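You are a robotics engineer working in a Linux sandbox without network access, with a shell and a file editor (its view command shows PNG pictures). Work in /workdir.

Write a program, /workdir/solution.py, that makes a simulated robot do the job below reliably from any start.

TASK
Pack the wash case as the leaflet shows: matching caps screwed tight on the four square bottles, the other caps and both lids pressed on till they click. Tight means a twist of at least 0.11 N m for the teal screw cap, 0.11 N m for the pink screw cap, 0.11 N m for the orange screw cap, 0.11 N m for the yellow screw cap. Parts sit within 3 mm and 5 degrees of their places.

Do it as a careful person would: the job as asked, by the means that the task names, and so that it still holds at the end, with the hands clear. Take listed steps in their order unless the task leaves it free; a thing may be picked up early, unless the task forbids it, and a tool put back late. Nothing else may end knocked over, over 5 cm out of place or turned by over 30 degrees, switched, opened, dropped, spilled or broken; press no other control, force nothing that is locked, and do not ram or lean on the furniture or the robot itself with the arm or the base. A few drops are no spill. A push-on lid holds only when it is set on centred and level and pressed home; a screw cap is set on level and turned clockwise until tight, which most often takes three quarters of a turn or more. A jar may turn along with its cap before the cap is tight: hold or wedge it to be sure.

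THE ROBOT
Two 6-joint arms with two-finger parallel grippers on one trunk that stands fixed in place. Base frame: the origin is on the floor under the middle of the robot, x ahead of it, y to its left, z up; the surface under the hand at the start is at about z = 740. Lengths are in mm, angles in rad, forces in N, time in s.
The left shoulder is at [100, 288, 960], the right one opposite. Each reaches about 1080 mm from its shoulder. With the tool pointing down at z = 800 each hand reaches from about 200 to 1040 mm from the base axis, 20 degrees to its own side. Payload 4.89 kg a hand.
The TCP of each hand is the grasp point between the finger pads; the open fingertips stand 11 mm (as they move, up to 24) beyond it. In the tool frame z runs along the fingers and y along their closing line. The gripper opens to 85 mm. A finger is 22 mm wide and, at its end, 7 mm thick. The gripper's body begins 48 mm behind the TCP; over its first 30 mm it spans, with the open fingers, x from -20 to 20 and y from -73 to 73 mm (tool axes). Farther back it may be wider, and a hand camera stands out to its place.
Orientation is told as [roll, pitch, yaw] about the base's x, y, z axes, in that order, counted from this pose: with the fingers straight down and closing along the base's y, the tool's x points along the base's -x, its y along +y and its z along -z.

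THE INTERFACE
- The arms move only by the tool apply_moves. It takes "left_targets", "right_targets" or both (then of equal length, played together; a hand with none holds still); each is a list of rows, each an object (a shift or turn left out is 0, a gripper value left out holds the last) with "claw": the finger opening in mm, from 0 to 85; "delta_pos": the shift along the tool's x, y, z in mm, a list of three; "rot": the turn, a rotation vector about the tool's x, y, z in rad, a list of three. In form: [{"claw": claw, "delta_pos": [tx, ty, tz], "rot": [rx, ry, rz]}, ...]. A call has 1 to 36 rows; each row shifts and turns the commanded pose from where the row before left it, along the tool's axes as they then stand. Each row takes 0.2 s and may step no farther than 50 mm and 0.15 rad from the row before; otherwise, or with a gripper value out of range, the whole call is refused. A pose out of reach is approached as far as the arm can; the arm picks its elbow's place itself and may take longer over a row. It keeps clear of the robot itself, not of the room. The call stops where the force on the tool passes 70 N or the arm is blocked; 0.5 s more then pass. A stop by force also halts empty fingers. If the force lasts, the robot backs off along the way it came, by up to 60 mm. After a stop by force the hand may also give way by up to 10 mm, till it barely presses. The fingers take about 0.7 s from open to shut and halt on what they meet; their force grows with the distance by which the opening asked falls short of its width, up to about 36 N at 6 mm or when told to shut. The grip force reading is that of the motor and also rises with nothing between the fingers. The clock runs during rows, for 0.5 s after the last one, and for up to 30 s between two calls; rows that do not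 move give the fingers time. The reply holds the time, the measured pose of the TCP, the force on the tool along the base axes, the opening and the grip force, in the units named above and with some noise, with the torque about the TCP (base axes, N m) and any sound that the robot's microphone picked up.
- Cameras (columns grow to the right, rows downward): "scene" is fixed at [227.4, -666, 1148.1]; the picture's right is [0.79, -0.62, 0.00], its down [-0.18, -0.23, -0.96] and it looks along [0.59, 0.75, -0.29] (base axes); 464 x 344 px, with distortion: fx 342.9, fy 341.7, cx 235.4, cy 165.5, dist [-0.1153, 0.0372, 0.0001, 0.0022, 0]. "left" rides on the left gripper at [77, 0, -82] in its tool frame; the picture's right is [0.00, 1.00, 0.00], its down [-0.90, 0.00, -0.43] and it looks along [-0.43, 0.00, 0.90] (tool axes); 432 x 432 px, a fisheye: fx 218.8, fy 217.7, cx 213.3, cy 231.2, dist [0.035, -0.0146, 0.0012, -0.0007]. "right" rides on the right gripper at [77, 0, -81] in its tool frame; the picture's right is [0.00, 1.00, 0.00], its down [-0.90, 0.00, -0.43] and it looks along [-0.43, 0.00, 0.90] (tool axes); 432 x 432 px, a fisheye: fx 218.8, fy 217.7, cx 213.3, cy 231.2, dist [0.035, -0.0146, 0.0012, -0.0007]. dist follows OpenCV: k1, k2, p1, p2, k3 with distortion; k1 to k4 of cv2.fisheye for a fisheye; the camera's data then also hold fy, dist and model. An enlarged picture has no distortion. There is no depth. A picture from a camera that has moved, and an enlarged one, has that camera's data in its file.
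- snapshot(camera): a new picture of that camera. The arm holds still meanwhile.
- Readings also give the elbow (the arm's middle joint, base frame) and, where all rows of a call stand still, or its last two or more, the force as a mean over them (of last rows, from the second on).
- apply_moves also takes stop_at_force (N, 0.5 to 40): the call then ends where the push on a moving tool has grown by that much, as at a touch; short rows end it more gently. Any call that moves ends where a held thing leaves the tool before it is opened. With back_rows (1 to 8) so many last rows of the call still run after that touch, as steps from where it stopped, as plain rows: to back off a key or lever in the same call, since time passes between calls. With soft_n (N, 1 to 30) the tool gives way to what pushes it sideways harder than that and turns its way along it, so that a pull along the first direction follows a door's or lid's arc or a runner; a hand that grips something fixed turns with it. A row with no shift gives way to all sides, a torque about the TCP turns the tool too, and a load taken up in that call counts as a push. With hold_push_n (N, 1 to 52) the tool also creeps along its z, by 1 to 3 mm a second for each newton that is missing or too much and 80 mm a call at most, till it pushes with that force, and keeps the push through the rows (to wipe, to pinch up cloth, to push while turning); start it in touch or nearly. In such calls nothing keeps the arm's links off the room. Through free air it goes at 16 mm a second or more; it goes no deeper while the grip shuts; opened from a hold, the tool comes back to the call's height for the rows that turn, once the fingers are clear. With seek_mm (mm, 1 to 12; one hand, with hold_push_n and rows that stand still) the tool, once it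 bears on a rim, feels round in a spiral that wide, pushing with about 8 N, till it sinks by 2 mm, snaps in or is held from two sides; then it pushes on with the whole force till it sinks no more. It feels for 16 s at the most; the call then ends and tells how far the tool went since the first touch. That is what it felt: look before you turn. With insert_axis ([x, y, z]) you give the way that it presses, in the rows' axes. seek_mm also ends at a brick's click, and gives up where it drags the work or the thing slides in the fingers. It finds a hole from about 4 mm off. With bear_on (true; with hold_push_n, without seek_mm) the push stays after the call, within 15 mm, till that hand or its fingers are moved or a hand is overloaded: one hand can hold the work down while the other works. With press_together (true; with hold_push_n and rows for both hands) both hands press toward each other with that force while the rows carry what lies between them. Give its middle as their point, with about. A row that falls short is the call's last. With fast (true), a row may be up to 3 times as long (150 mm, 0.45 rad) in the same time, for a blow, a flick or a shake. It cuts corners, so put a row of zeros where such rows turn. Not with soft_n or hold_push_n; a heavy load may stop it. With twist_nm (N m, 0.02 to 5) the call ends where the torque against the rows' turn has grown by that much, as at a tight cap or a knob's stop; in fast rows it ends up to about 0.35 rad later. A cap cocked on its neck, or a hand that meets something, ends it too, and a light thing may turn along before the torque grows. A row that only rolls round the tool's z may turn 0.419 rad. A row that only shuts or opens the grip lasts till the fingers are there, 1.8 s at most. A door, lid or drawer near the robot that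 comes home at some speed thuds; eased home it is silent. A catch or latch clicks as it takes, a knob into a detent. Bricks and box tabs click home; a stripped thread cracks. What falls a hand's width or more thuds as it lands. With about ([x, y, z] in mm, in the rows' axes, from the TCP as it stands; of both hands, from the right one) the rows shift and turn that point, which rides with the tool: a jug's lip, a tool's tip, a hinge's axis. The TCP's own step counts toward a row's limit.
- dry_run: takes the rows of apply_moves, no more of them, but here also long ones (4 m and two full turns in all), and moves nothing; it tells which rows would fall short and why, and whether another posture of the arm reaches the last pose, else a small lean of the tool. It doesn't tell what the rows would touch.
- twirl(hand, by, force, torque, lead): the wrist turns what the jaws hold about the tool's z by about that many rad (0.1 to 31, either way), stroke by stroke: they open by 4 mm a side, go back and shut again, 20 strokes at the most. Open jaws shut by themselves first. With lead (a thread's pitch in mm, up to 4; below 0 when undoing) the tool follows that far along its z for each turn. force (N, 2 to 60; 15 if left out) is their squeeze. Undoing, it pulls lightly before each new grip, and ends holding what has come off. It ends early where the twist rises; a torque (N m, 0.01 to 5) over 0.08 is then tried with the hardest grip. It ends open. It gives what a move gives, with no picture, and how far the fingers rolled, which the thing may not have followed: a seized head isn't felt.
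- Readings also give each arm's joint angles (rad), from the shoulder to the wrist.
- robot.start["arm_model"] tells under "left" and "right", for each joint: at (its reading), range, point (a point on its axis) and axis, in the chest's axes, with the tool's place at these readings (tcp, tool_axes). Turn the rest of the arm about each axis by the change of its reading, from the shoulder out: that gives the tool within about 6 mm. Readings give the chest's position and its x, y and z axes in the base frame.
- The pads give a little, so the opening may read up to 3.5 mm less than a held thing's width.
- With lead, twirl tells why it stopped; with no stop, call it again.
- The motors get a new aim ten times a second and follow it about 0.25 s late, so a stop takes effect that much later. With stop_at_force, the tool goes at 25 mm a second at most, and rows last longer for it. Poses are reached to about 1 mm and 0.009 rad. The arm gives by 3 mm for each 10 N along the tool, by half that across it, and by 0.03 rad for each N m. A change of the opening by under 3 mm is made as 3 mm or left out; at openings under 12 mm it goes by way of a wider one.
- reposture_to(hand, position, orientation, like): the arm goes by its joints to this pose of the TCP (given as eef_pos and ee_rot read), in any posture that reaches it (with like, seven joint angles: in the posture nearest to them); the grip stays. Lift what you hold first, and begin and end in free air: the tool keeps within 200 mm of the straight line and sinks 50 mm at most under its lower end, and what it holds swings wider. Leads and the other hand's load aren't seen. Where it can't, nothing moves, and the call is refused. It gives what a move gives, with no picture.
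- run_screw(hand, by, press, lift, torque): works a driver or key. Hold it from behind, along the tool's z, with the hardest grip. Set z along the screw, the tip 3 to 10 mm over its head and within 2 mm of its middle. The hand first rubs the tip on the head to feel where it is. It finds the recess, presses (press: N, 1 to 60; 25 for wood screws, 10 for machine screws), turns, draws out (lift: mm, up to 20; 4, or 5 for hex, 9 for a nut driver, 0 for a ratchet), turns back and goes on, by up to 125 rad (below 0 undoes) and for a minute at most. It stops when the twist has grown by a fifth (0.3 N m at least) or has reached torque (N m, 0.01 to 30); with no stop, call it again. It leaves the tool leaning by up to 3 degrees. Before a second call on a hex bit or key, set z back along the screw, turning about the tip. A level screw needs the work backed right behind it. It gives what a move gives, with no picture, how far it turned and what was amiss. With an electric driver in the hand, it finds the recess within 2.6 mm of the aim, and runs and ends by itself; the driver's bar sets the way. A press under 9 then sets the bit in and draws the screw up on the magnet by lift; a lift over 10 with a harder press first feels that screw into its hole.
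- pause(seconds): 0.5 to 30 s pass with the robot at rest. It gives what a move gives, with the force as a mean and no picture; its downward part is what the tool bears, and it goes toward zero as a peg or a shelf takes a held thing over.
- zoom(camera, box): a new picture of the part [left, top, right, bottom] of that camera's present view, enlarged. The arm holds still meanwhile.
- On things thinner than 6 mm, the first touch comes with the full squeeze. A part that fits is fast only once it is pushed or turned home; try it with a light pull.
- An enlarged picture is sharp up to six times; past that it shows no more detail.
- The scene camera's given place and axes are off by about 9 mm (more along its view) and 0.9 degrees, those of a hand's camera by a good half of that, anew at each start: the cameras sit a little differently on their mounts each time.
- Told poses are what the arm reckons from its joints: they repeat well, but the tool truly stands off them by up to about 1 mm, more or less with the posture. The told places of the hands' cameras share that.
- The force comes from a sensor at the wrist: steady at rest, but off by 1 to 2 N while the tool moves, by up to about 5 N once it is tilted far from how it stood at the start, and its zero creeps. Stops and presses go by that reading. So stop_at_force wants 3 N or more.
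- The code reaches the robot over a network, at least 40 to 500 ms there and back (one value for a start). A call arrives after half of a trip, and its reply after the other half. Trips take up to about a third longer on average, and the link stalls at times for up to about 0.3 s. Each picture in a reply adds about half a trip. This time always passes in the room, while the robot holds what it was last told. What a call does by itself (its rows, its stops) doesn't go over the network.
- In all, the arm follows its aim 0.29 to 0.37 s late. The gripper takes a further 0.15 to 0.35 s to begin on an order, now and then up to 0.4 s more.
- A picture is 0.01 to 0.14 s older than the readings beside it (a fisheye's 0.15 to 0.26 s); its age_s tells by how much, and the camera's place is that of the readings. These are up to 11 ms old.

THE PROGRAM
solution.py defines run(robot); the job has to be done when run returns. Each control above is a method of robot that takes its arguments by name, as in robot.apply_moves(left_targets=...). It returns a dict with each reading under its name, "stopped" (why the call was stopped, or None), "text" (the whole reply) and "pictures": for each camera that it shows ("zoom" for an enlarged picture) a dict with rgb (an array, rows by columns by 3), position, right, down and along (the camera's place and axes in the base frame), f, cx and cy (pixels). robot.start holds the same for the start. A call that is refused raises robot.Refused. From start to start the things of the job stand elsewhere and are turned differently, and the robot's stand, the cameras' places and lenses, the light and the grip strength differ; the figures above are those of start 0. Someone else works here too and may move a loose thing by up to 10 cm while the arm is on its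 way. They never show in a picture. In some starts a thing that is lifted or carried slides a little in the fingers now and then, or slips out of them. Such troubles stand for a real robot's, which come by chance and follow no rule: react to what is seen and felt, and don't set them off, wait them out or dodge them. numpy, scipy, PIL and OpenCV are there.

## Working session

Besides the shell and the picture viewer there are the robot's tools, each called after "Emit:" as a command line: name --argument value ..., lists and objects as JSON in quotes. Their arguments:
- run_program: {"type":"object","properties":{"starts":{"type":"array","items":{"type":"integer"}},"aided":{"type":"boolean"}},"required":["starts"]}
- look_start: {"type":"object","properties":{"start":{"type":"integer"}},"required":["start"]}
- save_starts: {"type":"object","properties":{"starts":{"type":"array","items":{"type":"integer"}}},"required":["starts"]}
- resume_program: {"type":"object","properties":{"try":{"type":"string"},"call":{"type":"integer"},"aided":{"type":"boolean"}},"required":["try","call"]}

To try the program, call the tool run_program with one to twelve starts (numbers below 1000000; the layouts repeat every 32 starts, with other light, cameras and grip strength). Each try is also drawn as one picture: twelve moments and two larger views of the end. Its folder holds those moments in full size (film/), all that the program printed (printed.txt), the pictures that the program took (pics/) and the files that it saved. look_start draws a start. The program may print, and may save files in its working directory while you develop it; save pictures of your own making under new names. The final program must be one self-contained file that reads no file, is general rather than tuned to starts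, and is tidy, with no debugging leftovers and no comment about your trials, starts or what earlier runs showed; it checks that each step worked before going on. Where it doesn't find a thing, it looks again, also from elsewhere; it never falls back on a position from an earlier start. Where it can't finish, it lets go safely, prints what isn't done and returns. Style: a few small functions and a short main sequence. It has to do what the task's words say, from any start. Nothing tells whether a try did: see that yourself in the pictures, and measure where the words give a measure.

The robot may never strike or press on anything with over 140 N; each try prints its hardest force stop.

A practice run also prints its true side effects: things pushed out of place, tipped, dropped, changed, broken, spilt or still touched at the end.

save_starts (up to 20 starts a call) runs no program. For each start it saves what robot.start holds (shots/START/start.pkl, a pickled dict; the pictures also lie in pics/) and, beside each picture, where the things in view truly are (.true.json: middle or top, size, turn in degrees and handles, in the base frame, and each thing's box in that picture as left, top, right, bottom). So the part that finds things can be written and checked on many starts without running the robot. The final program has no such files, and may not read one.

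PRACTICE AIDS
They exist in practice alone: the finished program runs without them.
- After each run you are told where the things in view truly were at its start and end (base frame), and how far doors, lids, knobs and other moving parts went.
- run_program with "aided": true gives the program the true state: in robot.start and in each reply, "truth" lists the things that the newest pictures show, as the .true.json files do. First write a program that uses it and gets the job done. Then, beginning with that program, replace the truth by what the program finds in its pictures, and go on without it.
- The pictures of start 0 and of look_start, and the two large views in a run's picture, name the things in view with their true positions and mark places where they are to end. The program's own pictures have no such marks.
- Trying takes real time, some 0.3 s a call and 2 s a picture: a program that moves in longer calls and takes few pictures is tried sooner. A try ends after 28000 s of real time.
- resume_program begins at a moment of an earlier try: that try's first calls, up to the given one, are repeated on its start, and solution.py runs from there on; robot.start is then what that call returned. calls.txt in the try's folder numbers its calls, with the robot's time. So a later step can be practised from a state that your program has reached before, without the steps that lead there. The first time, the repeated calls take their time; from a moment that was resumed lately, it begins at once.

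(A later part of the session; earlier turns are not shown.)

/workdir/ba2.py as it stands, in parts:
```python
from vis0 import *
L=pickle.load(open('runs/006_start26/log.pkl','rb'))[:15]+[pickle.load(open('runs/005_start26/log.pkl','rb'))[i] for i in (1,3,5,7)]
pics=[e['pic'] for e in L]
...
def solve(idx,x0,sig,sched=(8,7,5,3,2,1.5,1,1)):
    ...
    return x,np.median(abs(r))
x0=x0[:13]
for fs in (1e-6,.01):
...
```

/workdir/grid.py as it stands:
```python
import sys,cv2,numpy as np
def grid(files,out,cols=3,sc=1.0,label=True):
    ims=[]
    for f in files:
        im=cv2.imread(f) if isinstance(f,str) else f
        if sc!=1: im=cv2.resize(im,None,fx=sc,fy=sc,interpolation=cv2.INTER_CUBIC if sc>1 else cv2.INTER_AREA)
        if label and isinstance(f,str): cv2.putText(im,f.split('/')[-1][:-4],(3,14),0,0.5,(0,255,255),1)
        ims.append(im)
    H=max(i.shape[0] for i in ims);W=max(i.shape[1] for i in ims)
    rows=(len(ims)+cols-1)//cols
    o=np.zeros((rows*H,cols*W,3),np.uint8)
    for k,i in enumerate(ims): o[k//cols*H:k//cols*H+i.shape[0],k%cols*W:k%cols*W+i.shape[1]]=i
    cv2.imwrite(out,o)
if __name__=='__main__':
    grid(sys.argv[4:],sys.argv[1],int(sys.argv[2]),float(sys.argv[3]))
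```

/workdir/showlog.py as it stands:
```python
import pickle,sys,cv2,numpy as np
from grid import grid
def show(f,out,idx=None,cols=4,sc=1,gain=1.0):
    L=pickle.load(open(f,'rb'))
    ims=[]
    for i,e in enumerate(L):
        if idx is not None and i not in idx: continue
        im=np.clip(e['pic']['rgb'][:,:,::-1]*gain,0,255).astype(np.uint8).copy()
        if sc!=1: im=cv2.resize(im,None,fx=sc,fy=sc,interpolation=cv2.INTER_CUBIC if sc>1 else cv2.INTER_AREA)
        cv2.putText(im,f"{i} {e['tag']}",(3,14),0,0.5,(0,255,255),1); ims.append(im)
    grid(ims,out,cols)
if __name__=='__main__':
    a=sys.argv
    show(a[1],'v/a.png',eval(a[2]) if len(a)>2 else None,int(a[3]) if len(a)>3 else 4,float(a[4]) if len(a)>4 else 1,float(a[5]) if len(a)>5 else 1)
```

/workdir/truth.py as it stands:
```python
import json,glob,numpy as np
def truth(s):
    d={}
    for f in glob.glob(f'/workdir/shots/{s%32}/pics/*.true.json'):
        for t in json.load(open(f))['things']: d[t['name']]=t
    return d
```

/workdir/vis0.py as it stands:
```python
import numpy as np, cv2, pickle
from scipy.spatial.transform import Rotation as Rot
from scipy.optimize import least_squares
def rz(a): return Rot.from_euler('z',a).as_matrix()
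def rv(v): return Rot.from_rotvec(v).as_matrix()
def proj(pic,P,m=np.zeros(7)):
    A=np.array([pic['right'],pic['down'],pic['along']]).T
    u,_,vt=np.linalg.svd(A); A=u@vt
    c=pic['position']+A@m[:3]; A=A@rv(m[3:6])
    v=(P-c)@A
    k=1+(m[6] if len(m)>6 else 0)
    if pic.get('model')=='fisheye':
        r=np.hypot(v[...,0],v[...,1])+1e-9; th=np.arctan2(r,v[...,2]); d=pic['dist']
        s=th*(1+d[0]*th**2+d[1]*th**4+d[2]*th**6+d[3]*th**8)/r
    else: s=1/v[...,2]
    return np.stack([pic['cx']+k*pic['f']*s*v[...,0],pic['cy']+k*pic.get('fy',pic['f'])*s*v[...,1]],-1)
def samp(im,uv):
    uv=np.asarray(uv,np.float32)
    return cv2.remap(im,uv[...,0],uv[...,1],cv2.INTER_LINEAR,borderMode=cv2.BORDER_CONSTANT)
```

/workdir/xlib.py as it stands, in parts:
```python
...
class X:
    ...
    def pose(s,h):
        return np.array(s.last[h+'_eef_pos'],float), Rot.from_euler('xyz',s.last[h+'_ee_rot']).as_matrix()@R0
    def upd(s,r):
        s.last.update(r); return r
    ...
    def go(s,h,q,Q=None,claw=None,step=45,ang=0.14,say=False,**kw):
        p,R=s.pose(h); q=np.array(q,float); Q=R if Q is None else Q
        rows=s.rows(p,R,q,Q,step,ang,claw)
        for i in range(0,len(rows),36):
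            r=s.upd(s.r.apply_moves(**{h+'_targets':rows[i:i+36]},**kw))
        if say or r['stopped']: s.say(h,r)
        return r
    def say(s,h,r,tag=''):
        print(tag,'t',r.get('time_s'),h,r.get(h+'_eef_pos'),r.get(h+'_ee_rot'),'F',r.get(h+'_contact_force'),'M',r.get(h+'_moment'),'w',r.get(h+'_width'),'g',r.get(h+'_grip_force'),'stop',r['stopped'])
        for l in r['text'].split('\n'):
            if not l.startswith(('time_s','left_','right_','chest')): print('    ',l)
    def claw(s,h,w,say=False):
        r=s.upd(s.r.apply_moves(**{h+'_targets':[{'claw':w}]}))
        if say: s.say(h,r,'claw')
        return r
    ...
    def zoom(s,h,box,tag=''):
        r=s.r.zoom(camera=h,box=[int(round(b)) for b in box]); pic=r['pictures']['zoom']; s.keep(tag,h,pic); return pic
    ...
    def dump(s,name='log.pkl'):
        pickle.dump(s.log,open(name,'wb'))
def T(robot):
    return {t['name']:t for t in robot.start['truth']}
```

View /workdir/v/a.png

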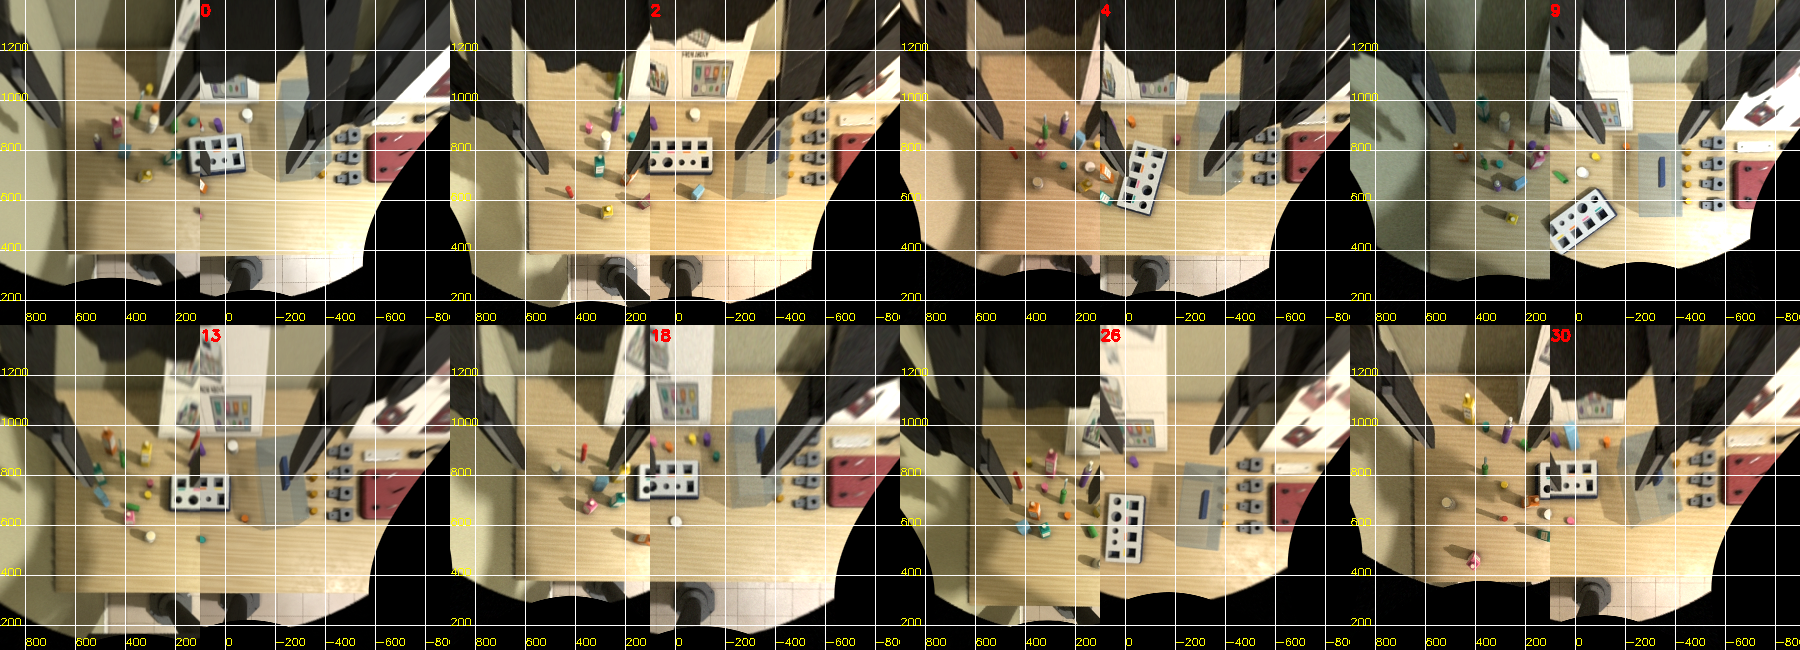

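```bash
cd /workdir; cat > kin0.py <<'E'
from vis0 import *
R0=np.diag([-1.,1,-1])
def arm(side,p,R):
    s=-1 if side=='left' else 1
    B=np.array([60,-420*s,960.]); W=p-242*R[:,2]; d=W-B
    phi=np.arctan2(d[1],d[0])-np.arcsin(s*134/np.hypot(d[0],d[1]))
    er=np.array([np.cos(phi),np.sin(phi),0]); et=np.array([-er[1],er[0],0])
    a=np.cross(R[:,2],et); a/=np.linalg.norm(a)
    V=W-100*a-s*127*et
    return phi,W,V,np.hypot((V-B)@er,V[2]-B[2])
if __name__=='__main__':
    for p,e in (([671.1, 425.5, 922.8],[-0.017, -0.899, -0.518]),([669.9, 412.8, 923.3],[-0.004, -0.901, -0.533]),([649.7, 458.7, 1071.8],[0,0,0])):
        print(arm('left',np.array(p),Rot.from_euler('xyz',e).as_matrix()@R0))
E
python3 kin0.py; python3 - <<'E'
from vis0 import *
from truth import truth
from grid import grid
ims=[]
for s in range(32):
    d=pickle.load(open(f'shots/{s}/start.pkl','rb')); p=d['pictures']['left']
    y,x=np.meshgrid(np.arange(500,800,2.),np.arange(450,650,4.))
    a=samp(p['rgb'],proj(p,np.stack([x,y,0*x+740],-1))).astype(float)
    pr=np.median(np.log(a[...,0]+1)-np.log(a[...,1]+1),0); k=np.argmin(np.convolve(np.gradient(pr),np.ones(5),'same'))
    ye=y[0,k]
    y,x=np.meshgrid(np.arange(250,450,4.),np.arange(200,450,2.))
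    a=samp(p['rgb'],proj(p,np.stack([x,y,0*x+740],-1))).astype(float)
    pr=np.median(np.log(a[...,0]+1)-np.log(a[...,2]+1),1); k=np.argmax(np.convolve(np.gradient(pr),np.ones(5),'same'))
    t=truth(s); ym=max(v['centre'][1] for v in t.values()); xm=min(v['centre'][0] for v in t.values())
    print(s,'left edge',ye,'near edge',x[k,0],'max y',ym,ye-ym,'minx',xm)
E
```

```text
(np.float64(0.5208070923283221), array([ 508.59518544,  522.84796842, 1073.39733825]), array([ 371.49436643,  590.61383265, 1021.0508668 ]), np.float64(360.29991472325906))
(np.float64(0.4970375636596197), array([ 506.99379516,  510.03106695, 1073.53877011]), array([ 372.55371939,  581.58495177, 1019.36398266]), np.float64(356.75566790336336))
(np.float64(0.2942684153326721), array([ 649.7,  458.7, 1313.8]), array([ 517.16348789,  551.2368735 , 1313.8       ]), np.float64(592.745317671604))
0 left edge 634.0 near edge 282.0 max y 504.0 130.0 minx 544.0
1 left edge 590.0 near edge 284.0 max y 391.0 199.0 minx 646.0
2 left edge 592.0 near edge 284.0 max y 410.0 182.0 minx 538.0
3 left edge 582.0 near edge 262.0 max y 457.0 125.0 minx 559.0
4 left edge 588.0 near edge 322.0 max y 437.0 151.0 minx 599.0
5 left edge 638.0 near edge 206.0 max y 490.0 148.0 minx 582.0
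6 left edge 590.0 near edge 286.0 max y 362.0 228.0 minx 492.0
7 left edge 580.0 near edge 278.0 max y 433.0 147.0 minx 428.0
8 left edge 700.0 near edge 264.0 max y 449.0 251.0 minx 506.0
9 left edge 584.0 near edge 300.0 max y 447.0 137.0 minx 519.0
10 left edge 590.0 near edge 280.0 max y 441.0 149.0 minx 477.0
11 left edge 690.0 near edge 212.0 max y 528.0 162.0 minx 537.0
12 left edge 596.0 near edge 352.0 max y 455.0 141.0 minx 615.0
13 left edge 684.0 near edge 276.0 max y 498.0 186.0 minx 540.0
14 left edge 592.0 near edge 284.0 max y 385.0 207.0 minx 416.0
15 left edge 576.0 near edge 218.0 max y 434.0 142.0 minx 647.0
16 left edge 582.0 near edge 276.0 max y 431.0 151.0 minx 471.0
17 left edge 588.0 near edge 232.0 max y 448.0 140.0 minx 464.0
18 left edge 642.0 near edge 314.0 max y 469.0 173.0 minx 548.0
19 left edge 582.0 near edge 226.0 max y 409.0 173.0 minx 441.0
20 left edge 756.0 near edge 378.0 max y 524.0 232.0 minx 476.0
21 left edge 590.0 near edge 242.0 max y 467.0 123.0 minx 524.0
22 left edge 634.0 near edge 230.0 max y 487.0 147.0 minx 633.0
23 left edge 702.0 near edge 310.0 max y 471.0 231.0 minx 524.0
24 left edge 580.0 near edge 254.0 max y 454.0 126.0 minx 471.0
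25 left edge 582.0 near edge 232.0 max y 397.0 185.0 minx 510.0
26 left edge 628.0 near edge 216.0 max y 425.0 203.0 minx 451.0
27 left edge 580.0 near edge 272.0 max y 451.0 129.0 minx 580.0
28 left edge 638.0 near edge 206.0 max y 479.0 159.0 minx 588.0
29 left edge 592.0 near edge 296.0 max y 479.0 113.0 minx 501.0
30 left edge 650.0 near edge 374.0 max y 492.0 158.0 minx 481.0
31 left edge 628.0 near edge 230.0 max y 520.0 108.0 minx 423.0
```

```bash
cd /workdir; cat >> vis0.py <<'E'
def ray(pic,uv,m=np.zeros(7)):
    A=np.array([pic['right'],pic['down'],pic['along']]).T
    c=np.array(pic['position'])+A@m[:3]; A=A@rv(m[3:6])
    d=A@np.array([(uv[0]-pic['cx'])/pic['f'],(uv[1]-pic['cy'])/pic['f'],1]); return c,d/np.linalg.norm(d)
def hit(pic,uv,axis,val,m=np.zeros(7)):
    c,d=ray(pic,uv,m); return c+d*(val-c[axis])/d[axis]
E
python3 - <<'E'
from vis0 import *
import json
from grid import grid
np.set_printoptions(suppress=True,precision=2)
J=lambda k:json.load(open(f'runs/004_start0/pics/00{k}_zoom.json'))
bl=hit(J(4),(23,250.5),2,741); print('bl',bl)
tl=hit(J(2),(198.5,35.5),1,bl[1]); print('tl',tl, np.linalg.norm(tl-bl), np.degrees(np.arctan2(tl[2]-bl[2],tl[0]-bl[0])))
print('tr',hit(J(3),(429.5,82),0,tl[0]))
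# right calibration
s=open('ba2.py').read()
s=s[:s.index('x0=x0[:13]')].replace("L=pickle.load(open('runs/006_start26/log.pkl','rb'))[:15]+[pickle.load(open('runs/005_start26/log.pkl','rb'))[i] for i in (1,3,5,7)]","L=pickle.load(open('runs/007_start26/log.pkl','rb'))[11:14]")
exec(s)
x,r=solve(range(3),x0[:13],np.r_[3,3,3,.006,.006,.006,1e-7,10,10,.5,.1,.003,.003]); print(x,r); np.save('m26r.npy',x[:7])
m=x[:7]
L=pickle.load(open('runs/007_start26/log.pkl','rb'))
ims=[]
for i in (14,16,18,20):
    im=cv2.resize(L[i]['pic']['rgb'][:,:,::-1],None,fx=2,fy=2,interpolation=cv2.INTER_CUBIC)
    for k in range(0,432,40):
        cv2.line(im,(2*k,0),(2*k,8),(0,0,255));cv2.line(im,(0,2*k),(8,2*k),(0,0,255))
    ims.append(im)
grid(ims,'v/a.png',2)
d=pickle.load(open('shots/26/start.pkl','rb'))['pictures']['left']
y,x=np.meshgrid(np.arange(400,800,1.),np.arange(-100,100,4.))
a=samp(d['rgb'],proj(d,np.stack([x,y,0*x],-1),np.load('m26.npy'))).astype(float).mean(0)
print(np.c_[y[0],a][150:330:8])
E
```

```text
bl [1017.54  349.22  741.  ]
tl [1171.84  349.22 1014.36] 313.9055331473349 60.55635603681438
tr [1171.84  -97.47 1010.96]
[ -2.163  -5.715  -0.538   0.002  -0.004  -0.001  -0.    581.962 -13.472 768.055   3.076  -0.      0.001] 0.2557246947152591
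[[550.   101.12  86.94  55.16]
 [558.   100.64  86.8   54.78]
 [566.   100.64  86.86  54.9 ]
 [574.   100.24  86.36  54.7 ]
 [582.    99.76  86.24  54.26]
 [590.    99.6   85.78  54.14]
 [598.    99.88  85.8   54.2 ]
 [606.    98.8   84.74  53.28]
 [614.    98.38  84.68  52.96]
 [622.    98.22  84.42  52.74]
 [630.    98.06  84.3   52.46]
 [638.    99.4   85.7   54.22]
 [646.    99.78  86.06  54.66]
 [654.   100.36  86.44  54.96]
 [662.   100.72  86.9   55.32]
 [670.   100.26  86.76  55.28]
 [678.    98.98  85.24  53.82]
 [686.    97.54  84.14  52.24]
 [694.    96.6   83.34  51.34]
 [702.    96.54  82.82  50.82]
 [710.    97.1   83.34  51.16]
 [718.    95.9   82.38  50.04]
 [726.    95.74  81.76  49.8 ]]
```

View /workdir/v/a.png

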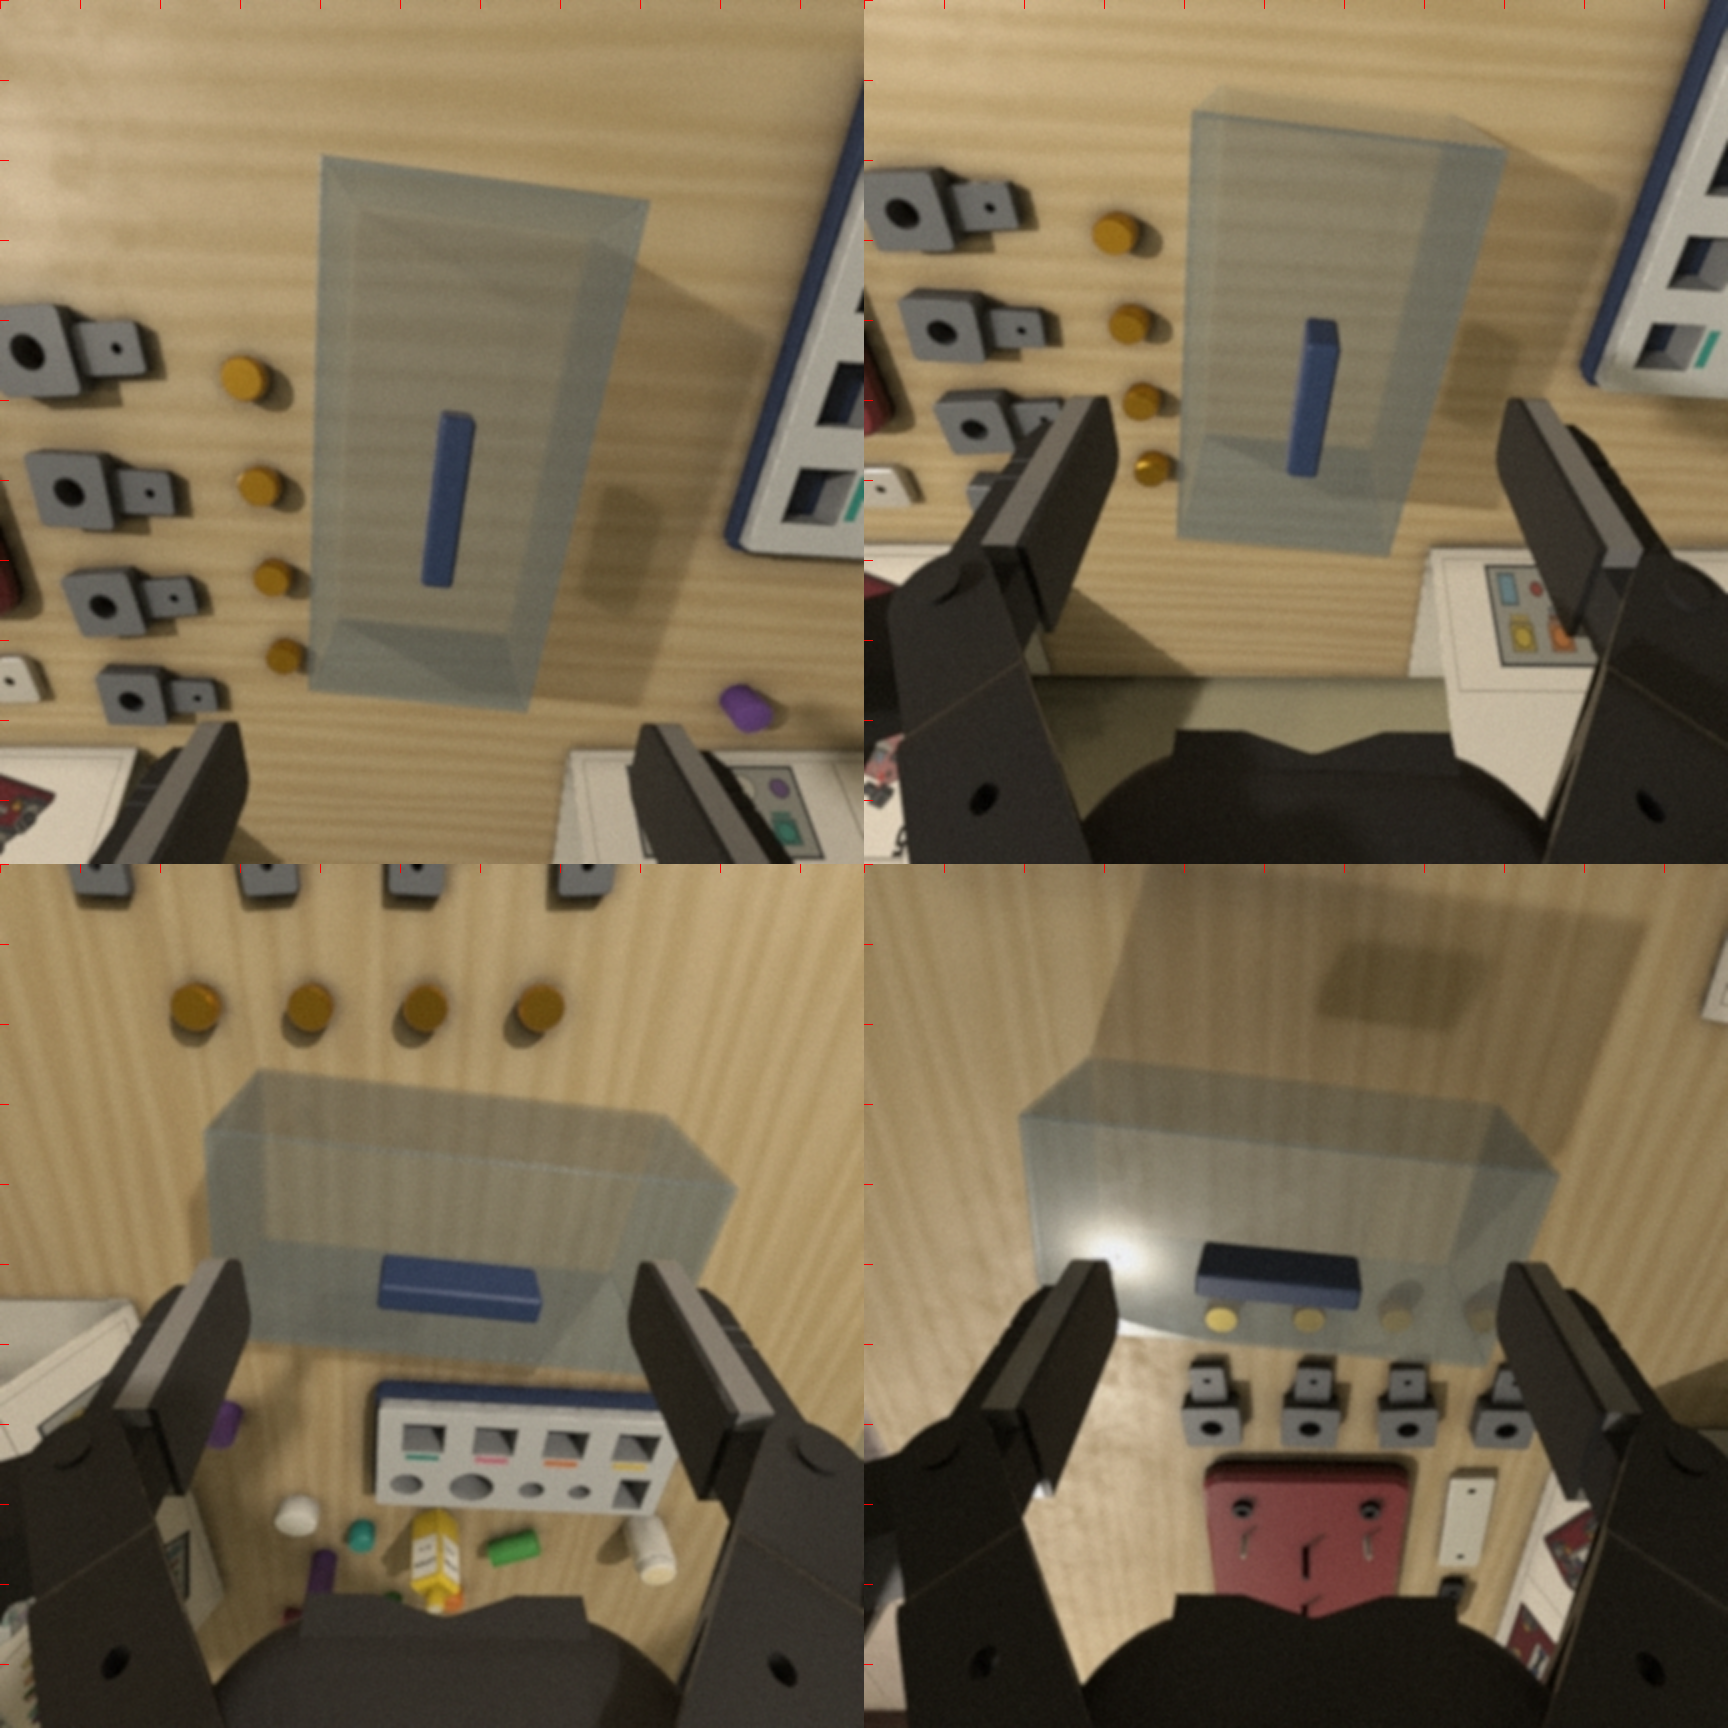

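```bash
cd /workdir; python3 - <<'E'
from vis0 import *
np.set_printoptions(suppress=True,precision=2)
L=pickle.load(open('runs/007_start26/log.pkl','rb')); m=np.load('m26r.npy')
def tri(obs):
    A=np.zeros((3,3));b=np.zeros(3)
    for p,uv in obs:
        c,d=ray(p,(np.array(uv)-.5)/2,m); M=np.eye(3)-np.outer(d,d); A+=M;b+=M@c
    return np.linalg.solve(A,b)
a=[(322,155),(650,201),(528,713),(308,690)];b=[(329,110),(642,150),(525,556),(313,539)]
C=np.array([tri([(L[14]['pic'],u),(L[16]['pic'],v)]) for u,v in zip(a,b)]); print(C,C.mean(0),np.linalg.norm(C-np.roll(C,1,0),axis=1),np.degrees(np.arctan2(*(C[2]-C[1])[1::-1])))
m=np.load('m26.npy')
print(hit(L[10]['pic'],(195,20),2,751,m),hit(L[10]['pic'],(325,152),2,751,m))
E
cat > e4.py <<'E'
def run(robot):
    x=X(robot); t=T(robot); h='left'
    C=np.array([581.38,-13.65,740]); cy=np.radians(176.14)
    def pocket(a,b): return C+rz(cy)@[a,b,0]
    def pick(P,yaw,z,w):
        Q=rz(yaw)@R0
        p,R=x.pose(h); x.go(h,[p[0],p[1],930])
        x.go(h,[P[0],P[1],930],Q,claw=w+16); x.go(h,[P[0],P[1],740+z+25],Q); x.go(h,[P[0],P[1],740+z],Q,stop_at_force=5)
        x.claw(h,0,say=True)
        x.go(h,[P[0],P[1],930],Q,say=True)
        x.zoom(h,[153,190,273,310],'held')
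    def over(P,yaw,z):
        Q=rz(yaw)@R0
        x.go(h,[P[0],P[1],930],Q); x.go(h,[P[0],P[1],740+z+15],Q); x.go(h,[P[0],P[1],740+z],Q,say=True)
        x.zoom(h,[153,170,273,290],'over')
    def down(d,n=1,**kw):
        r=x.upd(robot.apply_moves(left_targets=[{'delta_pos':[0,0,d/n]}]*n,**kw)); x.say(h,r,'down'); return r
    def tr(r,*names):
        r=robot.snapshot(camera='scene')
        for k in r['truth']:
            if k['name'] in names: print('   TRUE',k['name'],k['centre'],k['yaw'],k['tilt'],k['foot_top_z'])
    x.go('right',[500,-420,1050],R0)
    pick(t['lotion bottle']['centre'],np.radians(33),56,34)
    P=pocket(87,30); over(P,cy-np.pi,56+28+6)
    down(36,6,stop_at_force=6); tr(0,'lotion bottle','wash case')
    down(4,2,stop_at_force=15); tr(0,'lotion bottle','wash case')
    x.claw(h,48,say=True)
    pick(t['yellow screw cap']['centre'],0,24+3,26)
    over(P,2.0,27+78+8)
    down(30,10,stop_at_force=5); tr(0,'lotion bottle','yellow screw cap')
    r=x.upd(robot.twirl(hand=h,by=12,force=25,torque=0.16,lead=3)); x.say(h,r,'twirl'); tr(0,'lotion bottle','yellow screw cap','wash case')
    x.zoom(h,[153,170,273,290],'screwed')
    for n,(a,b),z,w,cap,cz,cw,top in [('cream pot',(-42,-32),24+24,38,'white pot lid',24+3,40,44),('spray bottle',(-98,-32),24+30,28,'purple spray cap',24+5,28,75)]:
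        pick(t[n]['centre'],0,z,w)
        P=pocket(a,b); over(P,cy-np.pi,z+28+6)
        down(36,6,stop_at_force=6); tr(0,n,'wash case')
        x.claw(h,w+12,say=True)
        pick(t[cap]['centre'],0,cz,cw)
        over(P,cy-np.pi,cz+top+6+8)
        down(40,10,stop_at_force=5); tr(0,n,cap)
        for i in range(8):
            r=down(2)
            if 'click' in r['text']: break
        tr(0,n,cap)
        x.claw(h,cw+12,say=True)
    p,R=x.pose(h); x.go(h,[p[0],p[1],930])
    x.dump()
E
sed -i "s/if not l.startswith(('time_s','left_','right_','chest'))/if not l.startswith(('time_s','left_','right_','chest','left joints','right joints'))/" xlib.py
cat xlib.py e4.py > solution.py
```

```text
[[ 513.15 -325.22  828.61]
 [ 528.96 -195.6   828.31]
 [ 784.88 -224.82  825.69]
 [ 765.98 -355.76  828.86]] [ 648.24 -275.35  827.87] [254.67 130.58 257.59 132.34] -6.514577921168176
[604.76 141.92 751.  ] [549.58 129.   751.  ]
```

Emit:
run_program --starts '[26]' --aided true

```text
start 26: the program ran to its end; ended at 189 s after 108 calls; force stops 0; side effects: none; picture: runs/008_start26/film.png
truly, at the start (base frame, mm): wash case middle [582.0, -14.0, 754.0], turned 176.0 degrees; shampoo bottle middle [572.0, 327.0, 776.0], turned -160.0 degrees; conditioner bottle middle [813.0, 305.0, 776.0], turned 72.0 degrees; shower gel bottle middle [644.0, 364.0, 776.0], turned 169.0 degrees; lotion bottle middle [657.0, 114.0, 776.0], turned 123.0 degrees; spray bottle middle [771.0, 180.0, 777.0], turned -145.0 degrees; cream pot middle [451.0, 119.0, 762.0], turned -165.0 degrees; travel toothbrush middle [702.0, 260.0, 785.0], turned -108.0 degrees; lip balm middle [752.0, 425.0, 771.0], turned 170.0 degrees; soap case middle [584.0, 403.0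, 769.0], turned 29.0 degrees; teal screw cap middle [729.0, 127.0, 749.0], turned 74.0 degrees; pink screw cap middle [751.0, 329.0, 749.0], turned 47.0 degrees; orange screw cap middle [639.0, 240.0, 749.0], turned -50.0 degrees; yellow screw cap middle [852.0, 392.0, 749.0], turned -15.0 degrees; purple spray cap middle [837.0, -44.0, 753.0], turned 90.0 degrees; white pot lid middle [790.0, 97.0, 747.0], turned -102.0 degrees
truly, at the end (base frame, mm): wash case middle [582.0, -14.0, 754.0], turned 176.0 degrees; shampoo bottle middle [572.0, 327.0, 776.0], turned -160.0 degrees; conditioner bottle middle [813.0, 305.0, 776.0], turned 72.0 degrees; shower gel bottle middle [644.0, 364.0, 776.0], turned 169.0 degrees; lotion bottle middle [493.0, -38.0, 782.0], turned 85.0 degrees; spray bottle middle [683.0, 11.0, 783.0], turned -149.0 degrees; cream pot middle [454.0, 149.0, 762.0], turned -173.0 degrees; travel toothbrush middle [702.0, 260.0, 785.0], turned -108.0 degrees; lip balm middle [752.0, 425.0, 771.0], turned 170.0 degrees; soap case middle [584.0, 403.0, 769.0], turned 29.0 degrees; teal screw cap middle [729.0, 127.0, 749.0], turned 74.0 degrees; pink screw cap middle [751.0, 329.0, 749.0], turned 47.0 degrees; orange screw cap middle [639.0, 240.0, 749.0], turned -50.0 degrees; yellow screw cap middle [493.0, -38.0, 818.0], turned 139.0 degrees; purple spray cap middle [683.0, 11.0, 813.0], turned 86.0 degrees; white pot lid middle [626.0, 15.0, 771.0], turned -107.0 degrees
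.1, 11.3, 799.8] [0.0, 0.0, -0.07] F [-0.3, 0.0, 0.2] M [0.01, -0.06, 0.01] w 40.0 g 0.1 stop None
claw t 167.3 left [837.0, -44.2, 768.8] [-0.002, 0.0, 0.003] F [0.4, -0.2, 0.3] M [0.03, 0.05, 0.01] w 28.0 g 39.9 stop None
 t 169.0 left [835.0, -43.6, 919.2] [-0.002, -0.005, 0.004] F [0.2, 0.7, 0.2] M [-0.09, 0.01, -0.01] w 28.0 g 39.8 stop None
     left hand out of reach, approached as far as the arm can: row 4 (row 4: joint 3 at its end (1 is at the shoulder); short by 11.0 mm and 0.0 rad)
 t 173.7 left [681.4, 11.9, 858.3] [0.005, 0.002, -0.066] F [0.4, 0.2, 0.0] M [-0.04, 0.06, -0.01] w 28.0 g 40.1 stop None
down t 176.7 left [682.2, 11.6, 829.9] [0.004, 0.002, -0.066] F [-0.2, -0.4, 0.7] M [0.03, -0.05, 0.0] w 28.0 g 39.5 stop stopped in row 9 (left hand): the force on the tool changed by as much as was asked; the commanded pose now lies on the row's line, as far along as the tool got
     stopped in row 9 (left hand): the force on the tool changed by as much as was asked; the commanded pose now lies on the row's line, as far along as the tool got
   TRUE spray bottle [682.0, 11.0, 783.0] -149.0 0 [746.0, 821.0]
   TRUE purple spray cap [682.0, 11.0, 814.0] 86.0 0 [801.0, 827.0]
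down t 178.1 left [681.6, 11.5, 829.9] [0.004, -0.002, -0.066] F [0.0, -0.7, 3.8] M [0.07, -0.05, 0.0] w 28.0 g 39.8 stop None
down t 179.2 left [682.0, 11.3, 829.8] [0.004, -0.002, -0.066] F [-0.6, 0.2, 7.7] M [0.02, 0.01, 0.0] w 28.0 g 39.9 stop None
down t 180.2 left [682.1, 11.5, 829.8] [0.002, -0.003, -0.066] F [-0.4, -0.3, 11.5] M [0.0, -0.01, 0.0] w 28.0 g 39.6 stop None
down t 181.2 left [681.8, 11.3, 828.7] [0.003, -0.003, -0.066] F [1.1, 0.4, 13.8] M [0.03, 0.14, 0.0] w 28.0 g 40.0 stop None
     heard: snap
down t 182.3 left [682.0, 11.4, 828.7] [0.002, -0.002, -0.066] F [-0.6, 0.4, 17.6] M [-0.02, 0.22, 0.0] w 28.0 g 39.8 stop None
down t 183.3 left [682.0, 11.2, 828.7] [0.003, -0.003, -0.066] F [-0.4, 1.6, 21.5] M [0.05, 0.2, 0.0] w 28.0 g 39.9 stop None
down t 184.4 left [682.5, 11.0, 828.5] [0.002, -0.005, -0.066] F [-2.1, 1.2, 25.5] M [0.05, 0.21, 0.01] w 28.0 g 40.0 stop None
down t 185.4 left [682.6, 10.9, 828.3] [0.003, -0.007, -0.066] F [-1.7, 2.5, 27.2] M [0.04, 0.12, 0.0] w 28.0 g 39.5 stop None
   TRUE spray bottle [683.0, 11.0, 783.0] -149.0 0 [746.0, 821.0]
   TRUE purple spray cap [683.0, 11.0, 813.0] 86.0 0 [800.0, 826.0]
claw t 187.7 left [682.8, 10.7, 827.6] [0.003, -0.007, -0.066] F [0.4, 0.3, -0.1] M [-0.06, 0.05, -0.01] w 40.0 g 0.0 stop None
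```

```bash
cd /workdir; cat runs/008_start26/printed.txt | cut -c1-330; python3 showlog.py runs/008_start26/log.pkl None 5 0.9 1.3
```

```text
claw t 10.3 left [657.1, 113.6, 796.8] [0.0, 0.003, 0.573] F [0.8, -0.1, 1.1] M [-0.04, 0.17, 0.0] w 32.8 g 40.0 stop None
 t 11.8 left [656.6, 114.5, 929.3] [0.0, 0.003, 0.573] F [0.6, -0.3, -1.2] M [0.05, 0.07, -0.01] w 32.8 g 40.2 stop None
 t 16.3 left [492.9, -38.4, 829.8] [-0.002, -0.002, -0.066] F [0.7, 0.3, -1.2] M [-0.05, 0.1, 0.01] w 32.8 g 39.4 stop None
down t 18.9 left [492.8, -38.1, 802.7] [0.0, -0.002, -0.066] F [0.3, 0.0, 0.3] M [0.01, -0.01, 0.0] w 32.8 g 39.5 stop stopped in row 6 (left hand): the force on the tool changed by as much as was asked; the commanded pose now lies on the row's line, as far along as the tool got
     stopped in row 6 (left hand): the force on the tool changed by as much as was asked; the commanded pose now lies on the row's line, as far along as the tool got
   TRUE wash case [582.0, -14.0, 754.0] 176.0 0 [740.0, 768.0]
   TRUE lotion bottle [493.0, -38.0, 782.0] 86.0 0 [746.0, 818.0]
down t 20.6 left [493.0, -38.1, 802.6] [0.0, 0.002, -0.066] F [-0.5, 0.7, 9.2] M [0.19, 0.19, -0.01] w 32.8 g 40.1 stop None
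   TRUE wash case [582.0, -14.0, 754.0] 176.0 0 [740.0, 768.0]
   TRUE lotion bottle [493.0, -39.0, 782.0] 86.0 0 [746.0, 818.0]
claw t 22.9 left [493.0, -38.1, 802.7] [0.0, -0.002, -0.066] F [0.0, -0.4, -0.1] M [0.06, 0.0, 0.01] w 47.6 g 0.1 stop None
claw t 32.6 left [852.0, 391.9, 767.3] [-0.004, 0.002, 0.0] F [-0.1, -0.2, 0.0] M [0.03, -0.03, 0.0] w 26.0 g 39.1 stop None
 t 34.3 left [851.9, 391.4, 930.6] [0.005, 0.003, 0.0] F [1.1, -0.4, -0.5] M [0.06, 0.15, -0.02] w 26.0 g 39.6 stop None
 t 40.8 left [491.9, -37.3, 853.0] [0.0, -0.002, 2.002] F [-0.1, 0.2, -0.6] M [-0.03, -0.02, 0.0] w 25.6 g 39.8 stop None
down t 43.1 left [492.8, -37.9, 844.2] [-0.002, 0.002, 2.002] F [0.4, -0.5, -0.2] M [0.08, 0.05, -0.01] w 25.6 g 39.6 stop stopped in row 6 (left hand): the force on the tool changed by as much as was asked; the commanded pose now lies on the row's line, as far along as the tool got
     stopped in row 6 (left hand): the force on the tool changed by as much as was asked; the commanded pose now lies on the row's line, as far along as the tool got
   TRUE lotion bottle [493.0, -38.0, 782.0] 86.0 0 [746.0, 818.0]
   TRUE yellow screw cap [492.0, -38.0, 826.0] 104.0 0 [817.0, 835.0]
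twirl t 86.8 left [493.9, -38.5, 840.1] [0.005, 0.0, -0.572] F [0.8, -0.1, 0.4] M [0.01, 0.11, 0.0] w 38.4 g 0.0 stop None
     fingers rolled: 12.008
     strokes: 5
   TRUE wash case [582.0, -14.0, 754.0] 176.0 0 [740.0, 768.0]
   TRUE lotion bottle [493.0, -38.0, 782.0] 84.0 0 [746.0, 818.0]
   TRUE yellow screw cap [493.0, -38.0, 818.0] 138.0 0 [809.0, 827.0]
claw t 96.0 left [451.1, 118.8, 788.0] [-0.002, 0.004, 0.0] F [0.4, -0.3, 1.1] M [0.05, 0.04, 0.0] w 37.6 g 39.9 stop None
 t 97.6 left [450.3, 119.0, 930.2] [0.0, 0.002, 0.0] F [0.7, -0.5, -0.7] M [0.07, 0.09, -0.01] w 26.4 g 0.0 stop stopped in row 4 (left hand): the held thing left the tool; the commanded pose is now the measured one
     heard: thud
     stopped in row 4 (left hand): the held thing left the tool; the commanded pose is now the measured one
 t 102.3 left [625.0, 15.8, 821.6] [0.004, -0.005, -0.066] F [0.2, 0.5, 0.4] M [-0.08, 0.01, 0.01] w 0.0 g 28.8 stop None
down t 105.0 left [625.3, 15.5, 785.5] [0.004, -0.005, -0.066] F [0.1, -0.2, 0.2] M [0.03, 0.0, 0.01] w 0.0 g 28.7 stop None
   TRUE wash case [582.0, -14.0, 754.0] 176.0 0 [740.0, 768.0]
   TRUE cream pot [454.0, 149.0, 762.0] -173.0 0 [740.0, 784.0]
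claw t 107.7 left [625.7, 15.2, 787.5] [0.004, -0.005, -0.066] F [-1.0, 0.3, 4.9] M [0.03, 0.04, 0.01] w 48.4 g 0.0 stop None
claw t 116.8 left [790.1, 97.0, 767.2] [0.004, 0.002, 0.006] F [0.0, -0.7, 0.5] M [0.09, -0.02, 0.02] w 39.2 g 38.9 stop None
 t 118.5 left [789.7, 97.6, 930.3] [-0.004, 0.0, -0.004] F [0.6, 0.1, -0.4] M [0.0, 0.06, -0.02] w 39.2 g 39.6 stop None
 t 123.2 left [625.1, 15.6, 824.9] [0.005, 0.003, -0.068] F [-0.4, 0.2, -0.1] M [-0.03, -0.06, 0.0] w 39.2 g 38.6 stop None
down t 126.3 left [625.0, 15.2, 796.5] [0.005, 0.003, -0.068] F [0.2, -0.6, 0.3] M [0.06, -0.01, 0.01] w 39.2 g 39.0 stop stopped in row 10 (left hand): the force on the tool changed by as much as was asked; the commanded pose now lies on the row's line, as far along as the tool got
     stopped in row 10 (left hand): the force on the tool changed by as much as was asked; the commanded pose now lies on the row's line, as far along as the tool got
   TRUE cream pot [454.0, 149.0, 762.0] -173.0 0 [740.0, 784.0]
   TRUE white pot lid [625.0, 15.0, 776.0] -107.0 0 [768.0, 783.0]
down t 127.7 left [625.1, 15.2, 796.5] [0.002, 0.004, -0.07] F [-0.8, 0.1, 4.2] M [0.03, 0.05, -0.01] w 39.2 g 38.8 stop None
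down t 128.7 left [625.3, 15.2, 796.5] [0.002, 0.002, -0.07] F [-1.4, 0.7, 7.5] M [-0.02, 0.03, -0.04] w 39.2 g 39.3 stop None
down t 129.8 left [625.4, 15.2, 796.4] [0.0, 0.002, -0.07] F [-4.1, 2.7, 13.9] M [-0.08, 0.08, -0.04] w 39.2 g 39.3 stop None
down t 130.8 left [625.5, 15.2, 796.4] [0.0, 0.004, -0.07] F [-4.1, 2.7, 16.6] M [-0.03, 0.16, -0.03] w 39.2 g 39.2 stop None
down t 131.8 left [627.1, 15.3, 790.7] [0.003, 0.002, -0.068] F [2.8, 1.3, 8.3] M [0.03, 0.11, 0.03] w 39.2 g 39.9 stop None
down t 132.9 left [627.1, 15.3, 790.6] [0.003, 0.002, -0.068] F [0.6, 1.1, 12.9] M [0.04, 0.14, 0.01] w 39.2 g 39.5 stop None
down t 134.0 left [627.1, 15.3, 790.5] [0.002, 0.0, -0.068] F [-0.7, 1.9, 17.1] M [0.04, 0.14, 0.0] w 39.2 g 39.0 stop None
down t 135.0 left [627.0, 15.4, 790.2] [0.002, -0.004, -0.07] F [0.6, 0.0, 19.8] M [0.01, 0.04, 0.0] w 39.2 g 39.0 stop None
   TRUE cream pot [454.0, 149.0, 762.0] -173.0 0 [740.0, 784.0]
   TRUE white pot lid [626.0, 15.0, 770.0] -107.0 14 [757.0, 784.0]
claw t 137.3 left [626.9, 15.4, 790.2] [0.002, -0.002, -0.068] F [-0.2, -0.3, 0.2] M [0.04, -0.04, 0.01] w 52.0 g 0.1 stop None
claw t 148.2 left [770.6, 180.3, 793.9] [-0.005, 0.003, 0.006] F [0.6, -0.3, 0.5] M [0.01, 0.08, 0.01] w 27.6 g 39.0 stop None
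 t 149.8 left [770.6, 180.2, 929.9] [0.0, 0.0, -0.003] F [0.2, 0.1, -1.2] M [-0.01, 0.01, -0.01] w 27.6 g 39.6 stop None
 t 154.5 left [681.6, 11.4, 828.1] [-0.002, 0.0, -0.07] F [0.9, 1.1, -1.2] M [-0.15, 0.12, 0.0] w 27.6 g 39.9 stop None
down t 157.2 left [682.2, 11.3, 799.8] [0.0, 0.0, -0.07] F [-0.2, 0.0, 0.9] M [0.0, -0.01, 0.01] w 27.6 g 39.8 stop stopped in row 6 (left hand): the force on the tool changed by as much as was asked; the commanded pose now lies on the row's line, as far along as the tool got
     stopped in row 6 (left hand): the force on the tool changed by as much as was asked; the commanded pose now lies on the row's line, as far along as the tool got
   TRUE wash case [582.0, -14.0, 754.0] 176.0 0 [740.0, 768.0]
   TRUE spray bottle [682.0, 11.0, 784.0] -149.0 0 [746.0, 821.0]
claw t 159.1 left [682.1, 11.3, 799.8] [0.0, 0.0, -0.07] F [-0.3, 0.0, 0.2] M [0.01, -0.06, 0.01] w 40.0 g 0.1 stop None
claw t 167.3 left [837.0, -44.2, 768.8] [-0.002, 0.0, 0.003] F [0.4, -0.2, 0.3] M [0.03, 0.05, 0.01] w 28.0 g 39.9 stop None
 t 169.0 left [835.0, -43.6, 919.2] [-0.002, -0.005, 0.004] F [0.2, 0.7, 0.2] M [-0.09, 0.01, -0.01] w 28.0 g 39.8 stop None
     left hand out of reach, approached as far as the arm can: row 4 (row 4: joint 3 at its end (1 is at the shoulder); short by 11.0 mm and 0.0 rad)
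 t 173.7 left [681.4, 11.9, 858.3] [0.005, 0.002, -0.066] F [0.4, 0.2, 0.0] M [-0.04, 0.06, -0.01] w 28.0 g 40.1 stop None
down t 176.7 left [682.2, 11.6, 829.9] [0.004, 0.002, -0.066] F [-0.2, -0.4, 0.7] M [0.03, -0.05, 0.0] w 28.0 g 39.5 stop stopped in row 9 (left hand): the force on the tool changed by as much as was asked; the commanded pose now lies on the row's line, as far along as the tool got
     stopped in row 9 (left hand): the force on the tool changed by as much as was asked; the commanded pose now lies on the row's line, as far along as the tool got
   TRUE spray bottle [682.0, 11.0, 783.0] -149.0 0 [746.0, 821.0]
   TRUE purple spray cap [682.0, 11.0, 814.0] 86.0 0 [801.0, 827.0]
down t 178.1 left [681.6, 11.5, 829.9] [0.004, -0.002, -0.066] F [0.0, -0.7, 3.8] M [0.07, -0.05, 0.0] w 28.0 g 39.8 stop None
down t 179.2 left [682.0, 11.3, 829.8] [0.004, -0.002, -0.066] F [-0.6, 0.2, 7.7] M [0.02, 0.01, 0.0] w 28.0 g 39.9 stop None
down t 180.2 left [682.1, 11.5, 829.8] [0.002, -0.003, -0.066] F [-0.4, -0.3, 11.5] M [0.0, -0.01, 0.0] w 28.0 g 39.6 stop None
down t 181.2 left [681.8, 11.3, 828.7] [0.003, -0.003, -0.066] F [1.1, 0.4, 13.8] M [0.03, 0.14, 0.0] w 28.0 g 40.0 stop None
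     heard: snap
down t 182.3 left [682.0, 11.4, 828.7] [0.002, -0.002, -0.066] F [-0.6, 0.4, 17.6] M [-0.02, 0.22, 0.0] w 28.0 g 39.8 stop None
down t 183.3 left [682.0, 11.2, 828.7] [0.003, -0.003, -0.066] F [-0.4, 1.6, 21.5] M [0.05, 0.2, 0.0] w 28.0 g 39.9 stop None
down t 184.4 left [682.5, 11.0, 828.5] [0.002, -0.005, -0.066] F [-2.1, 1.2, 25.5] M [0.05, 0.21, 0.01] w 28.0 g 40.0 stop None
down t 185.4 left [682.6, 10.9, 828.3] [0.003, -0.007, -0.066] F [-1.7, 2.5, 27.2] M [0.04, 0.12, 0.0] w 28.0 g 39.5 stop None
   TRUE spray bottle [683.0, 11.0, 783.0] -149.0 0 [746.0, 821.0]
   TRUE purple spray cap [683.0, 11.0, 813.0] 86.0 0 [800.0, 826.0]
claw t 187.7 left [682.8, 10.7, 827.6] [0.003, -0.007, -0.066] F [0.4, 0.3, -0.1] M [-0.06, 0.05, -0.01] w 40.0 g 0.0 stop None
```

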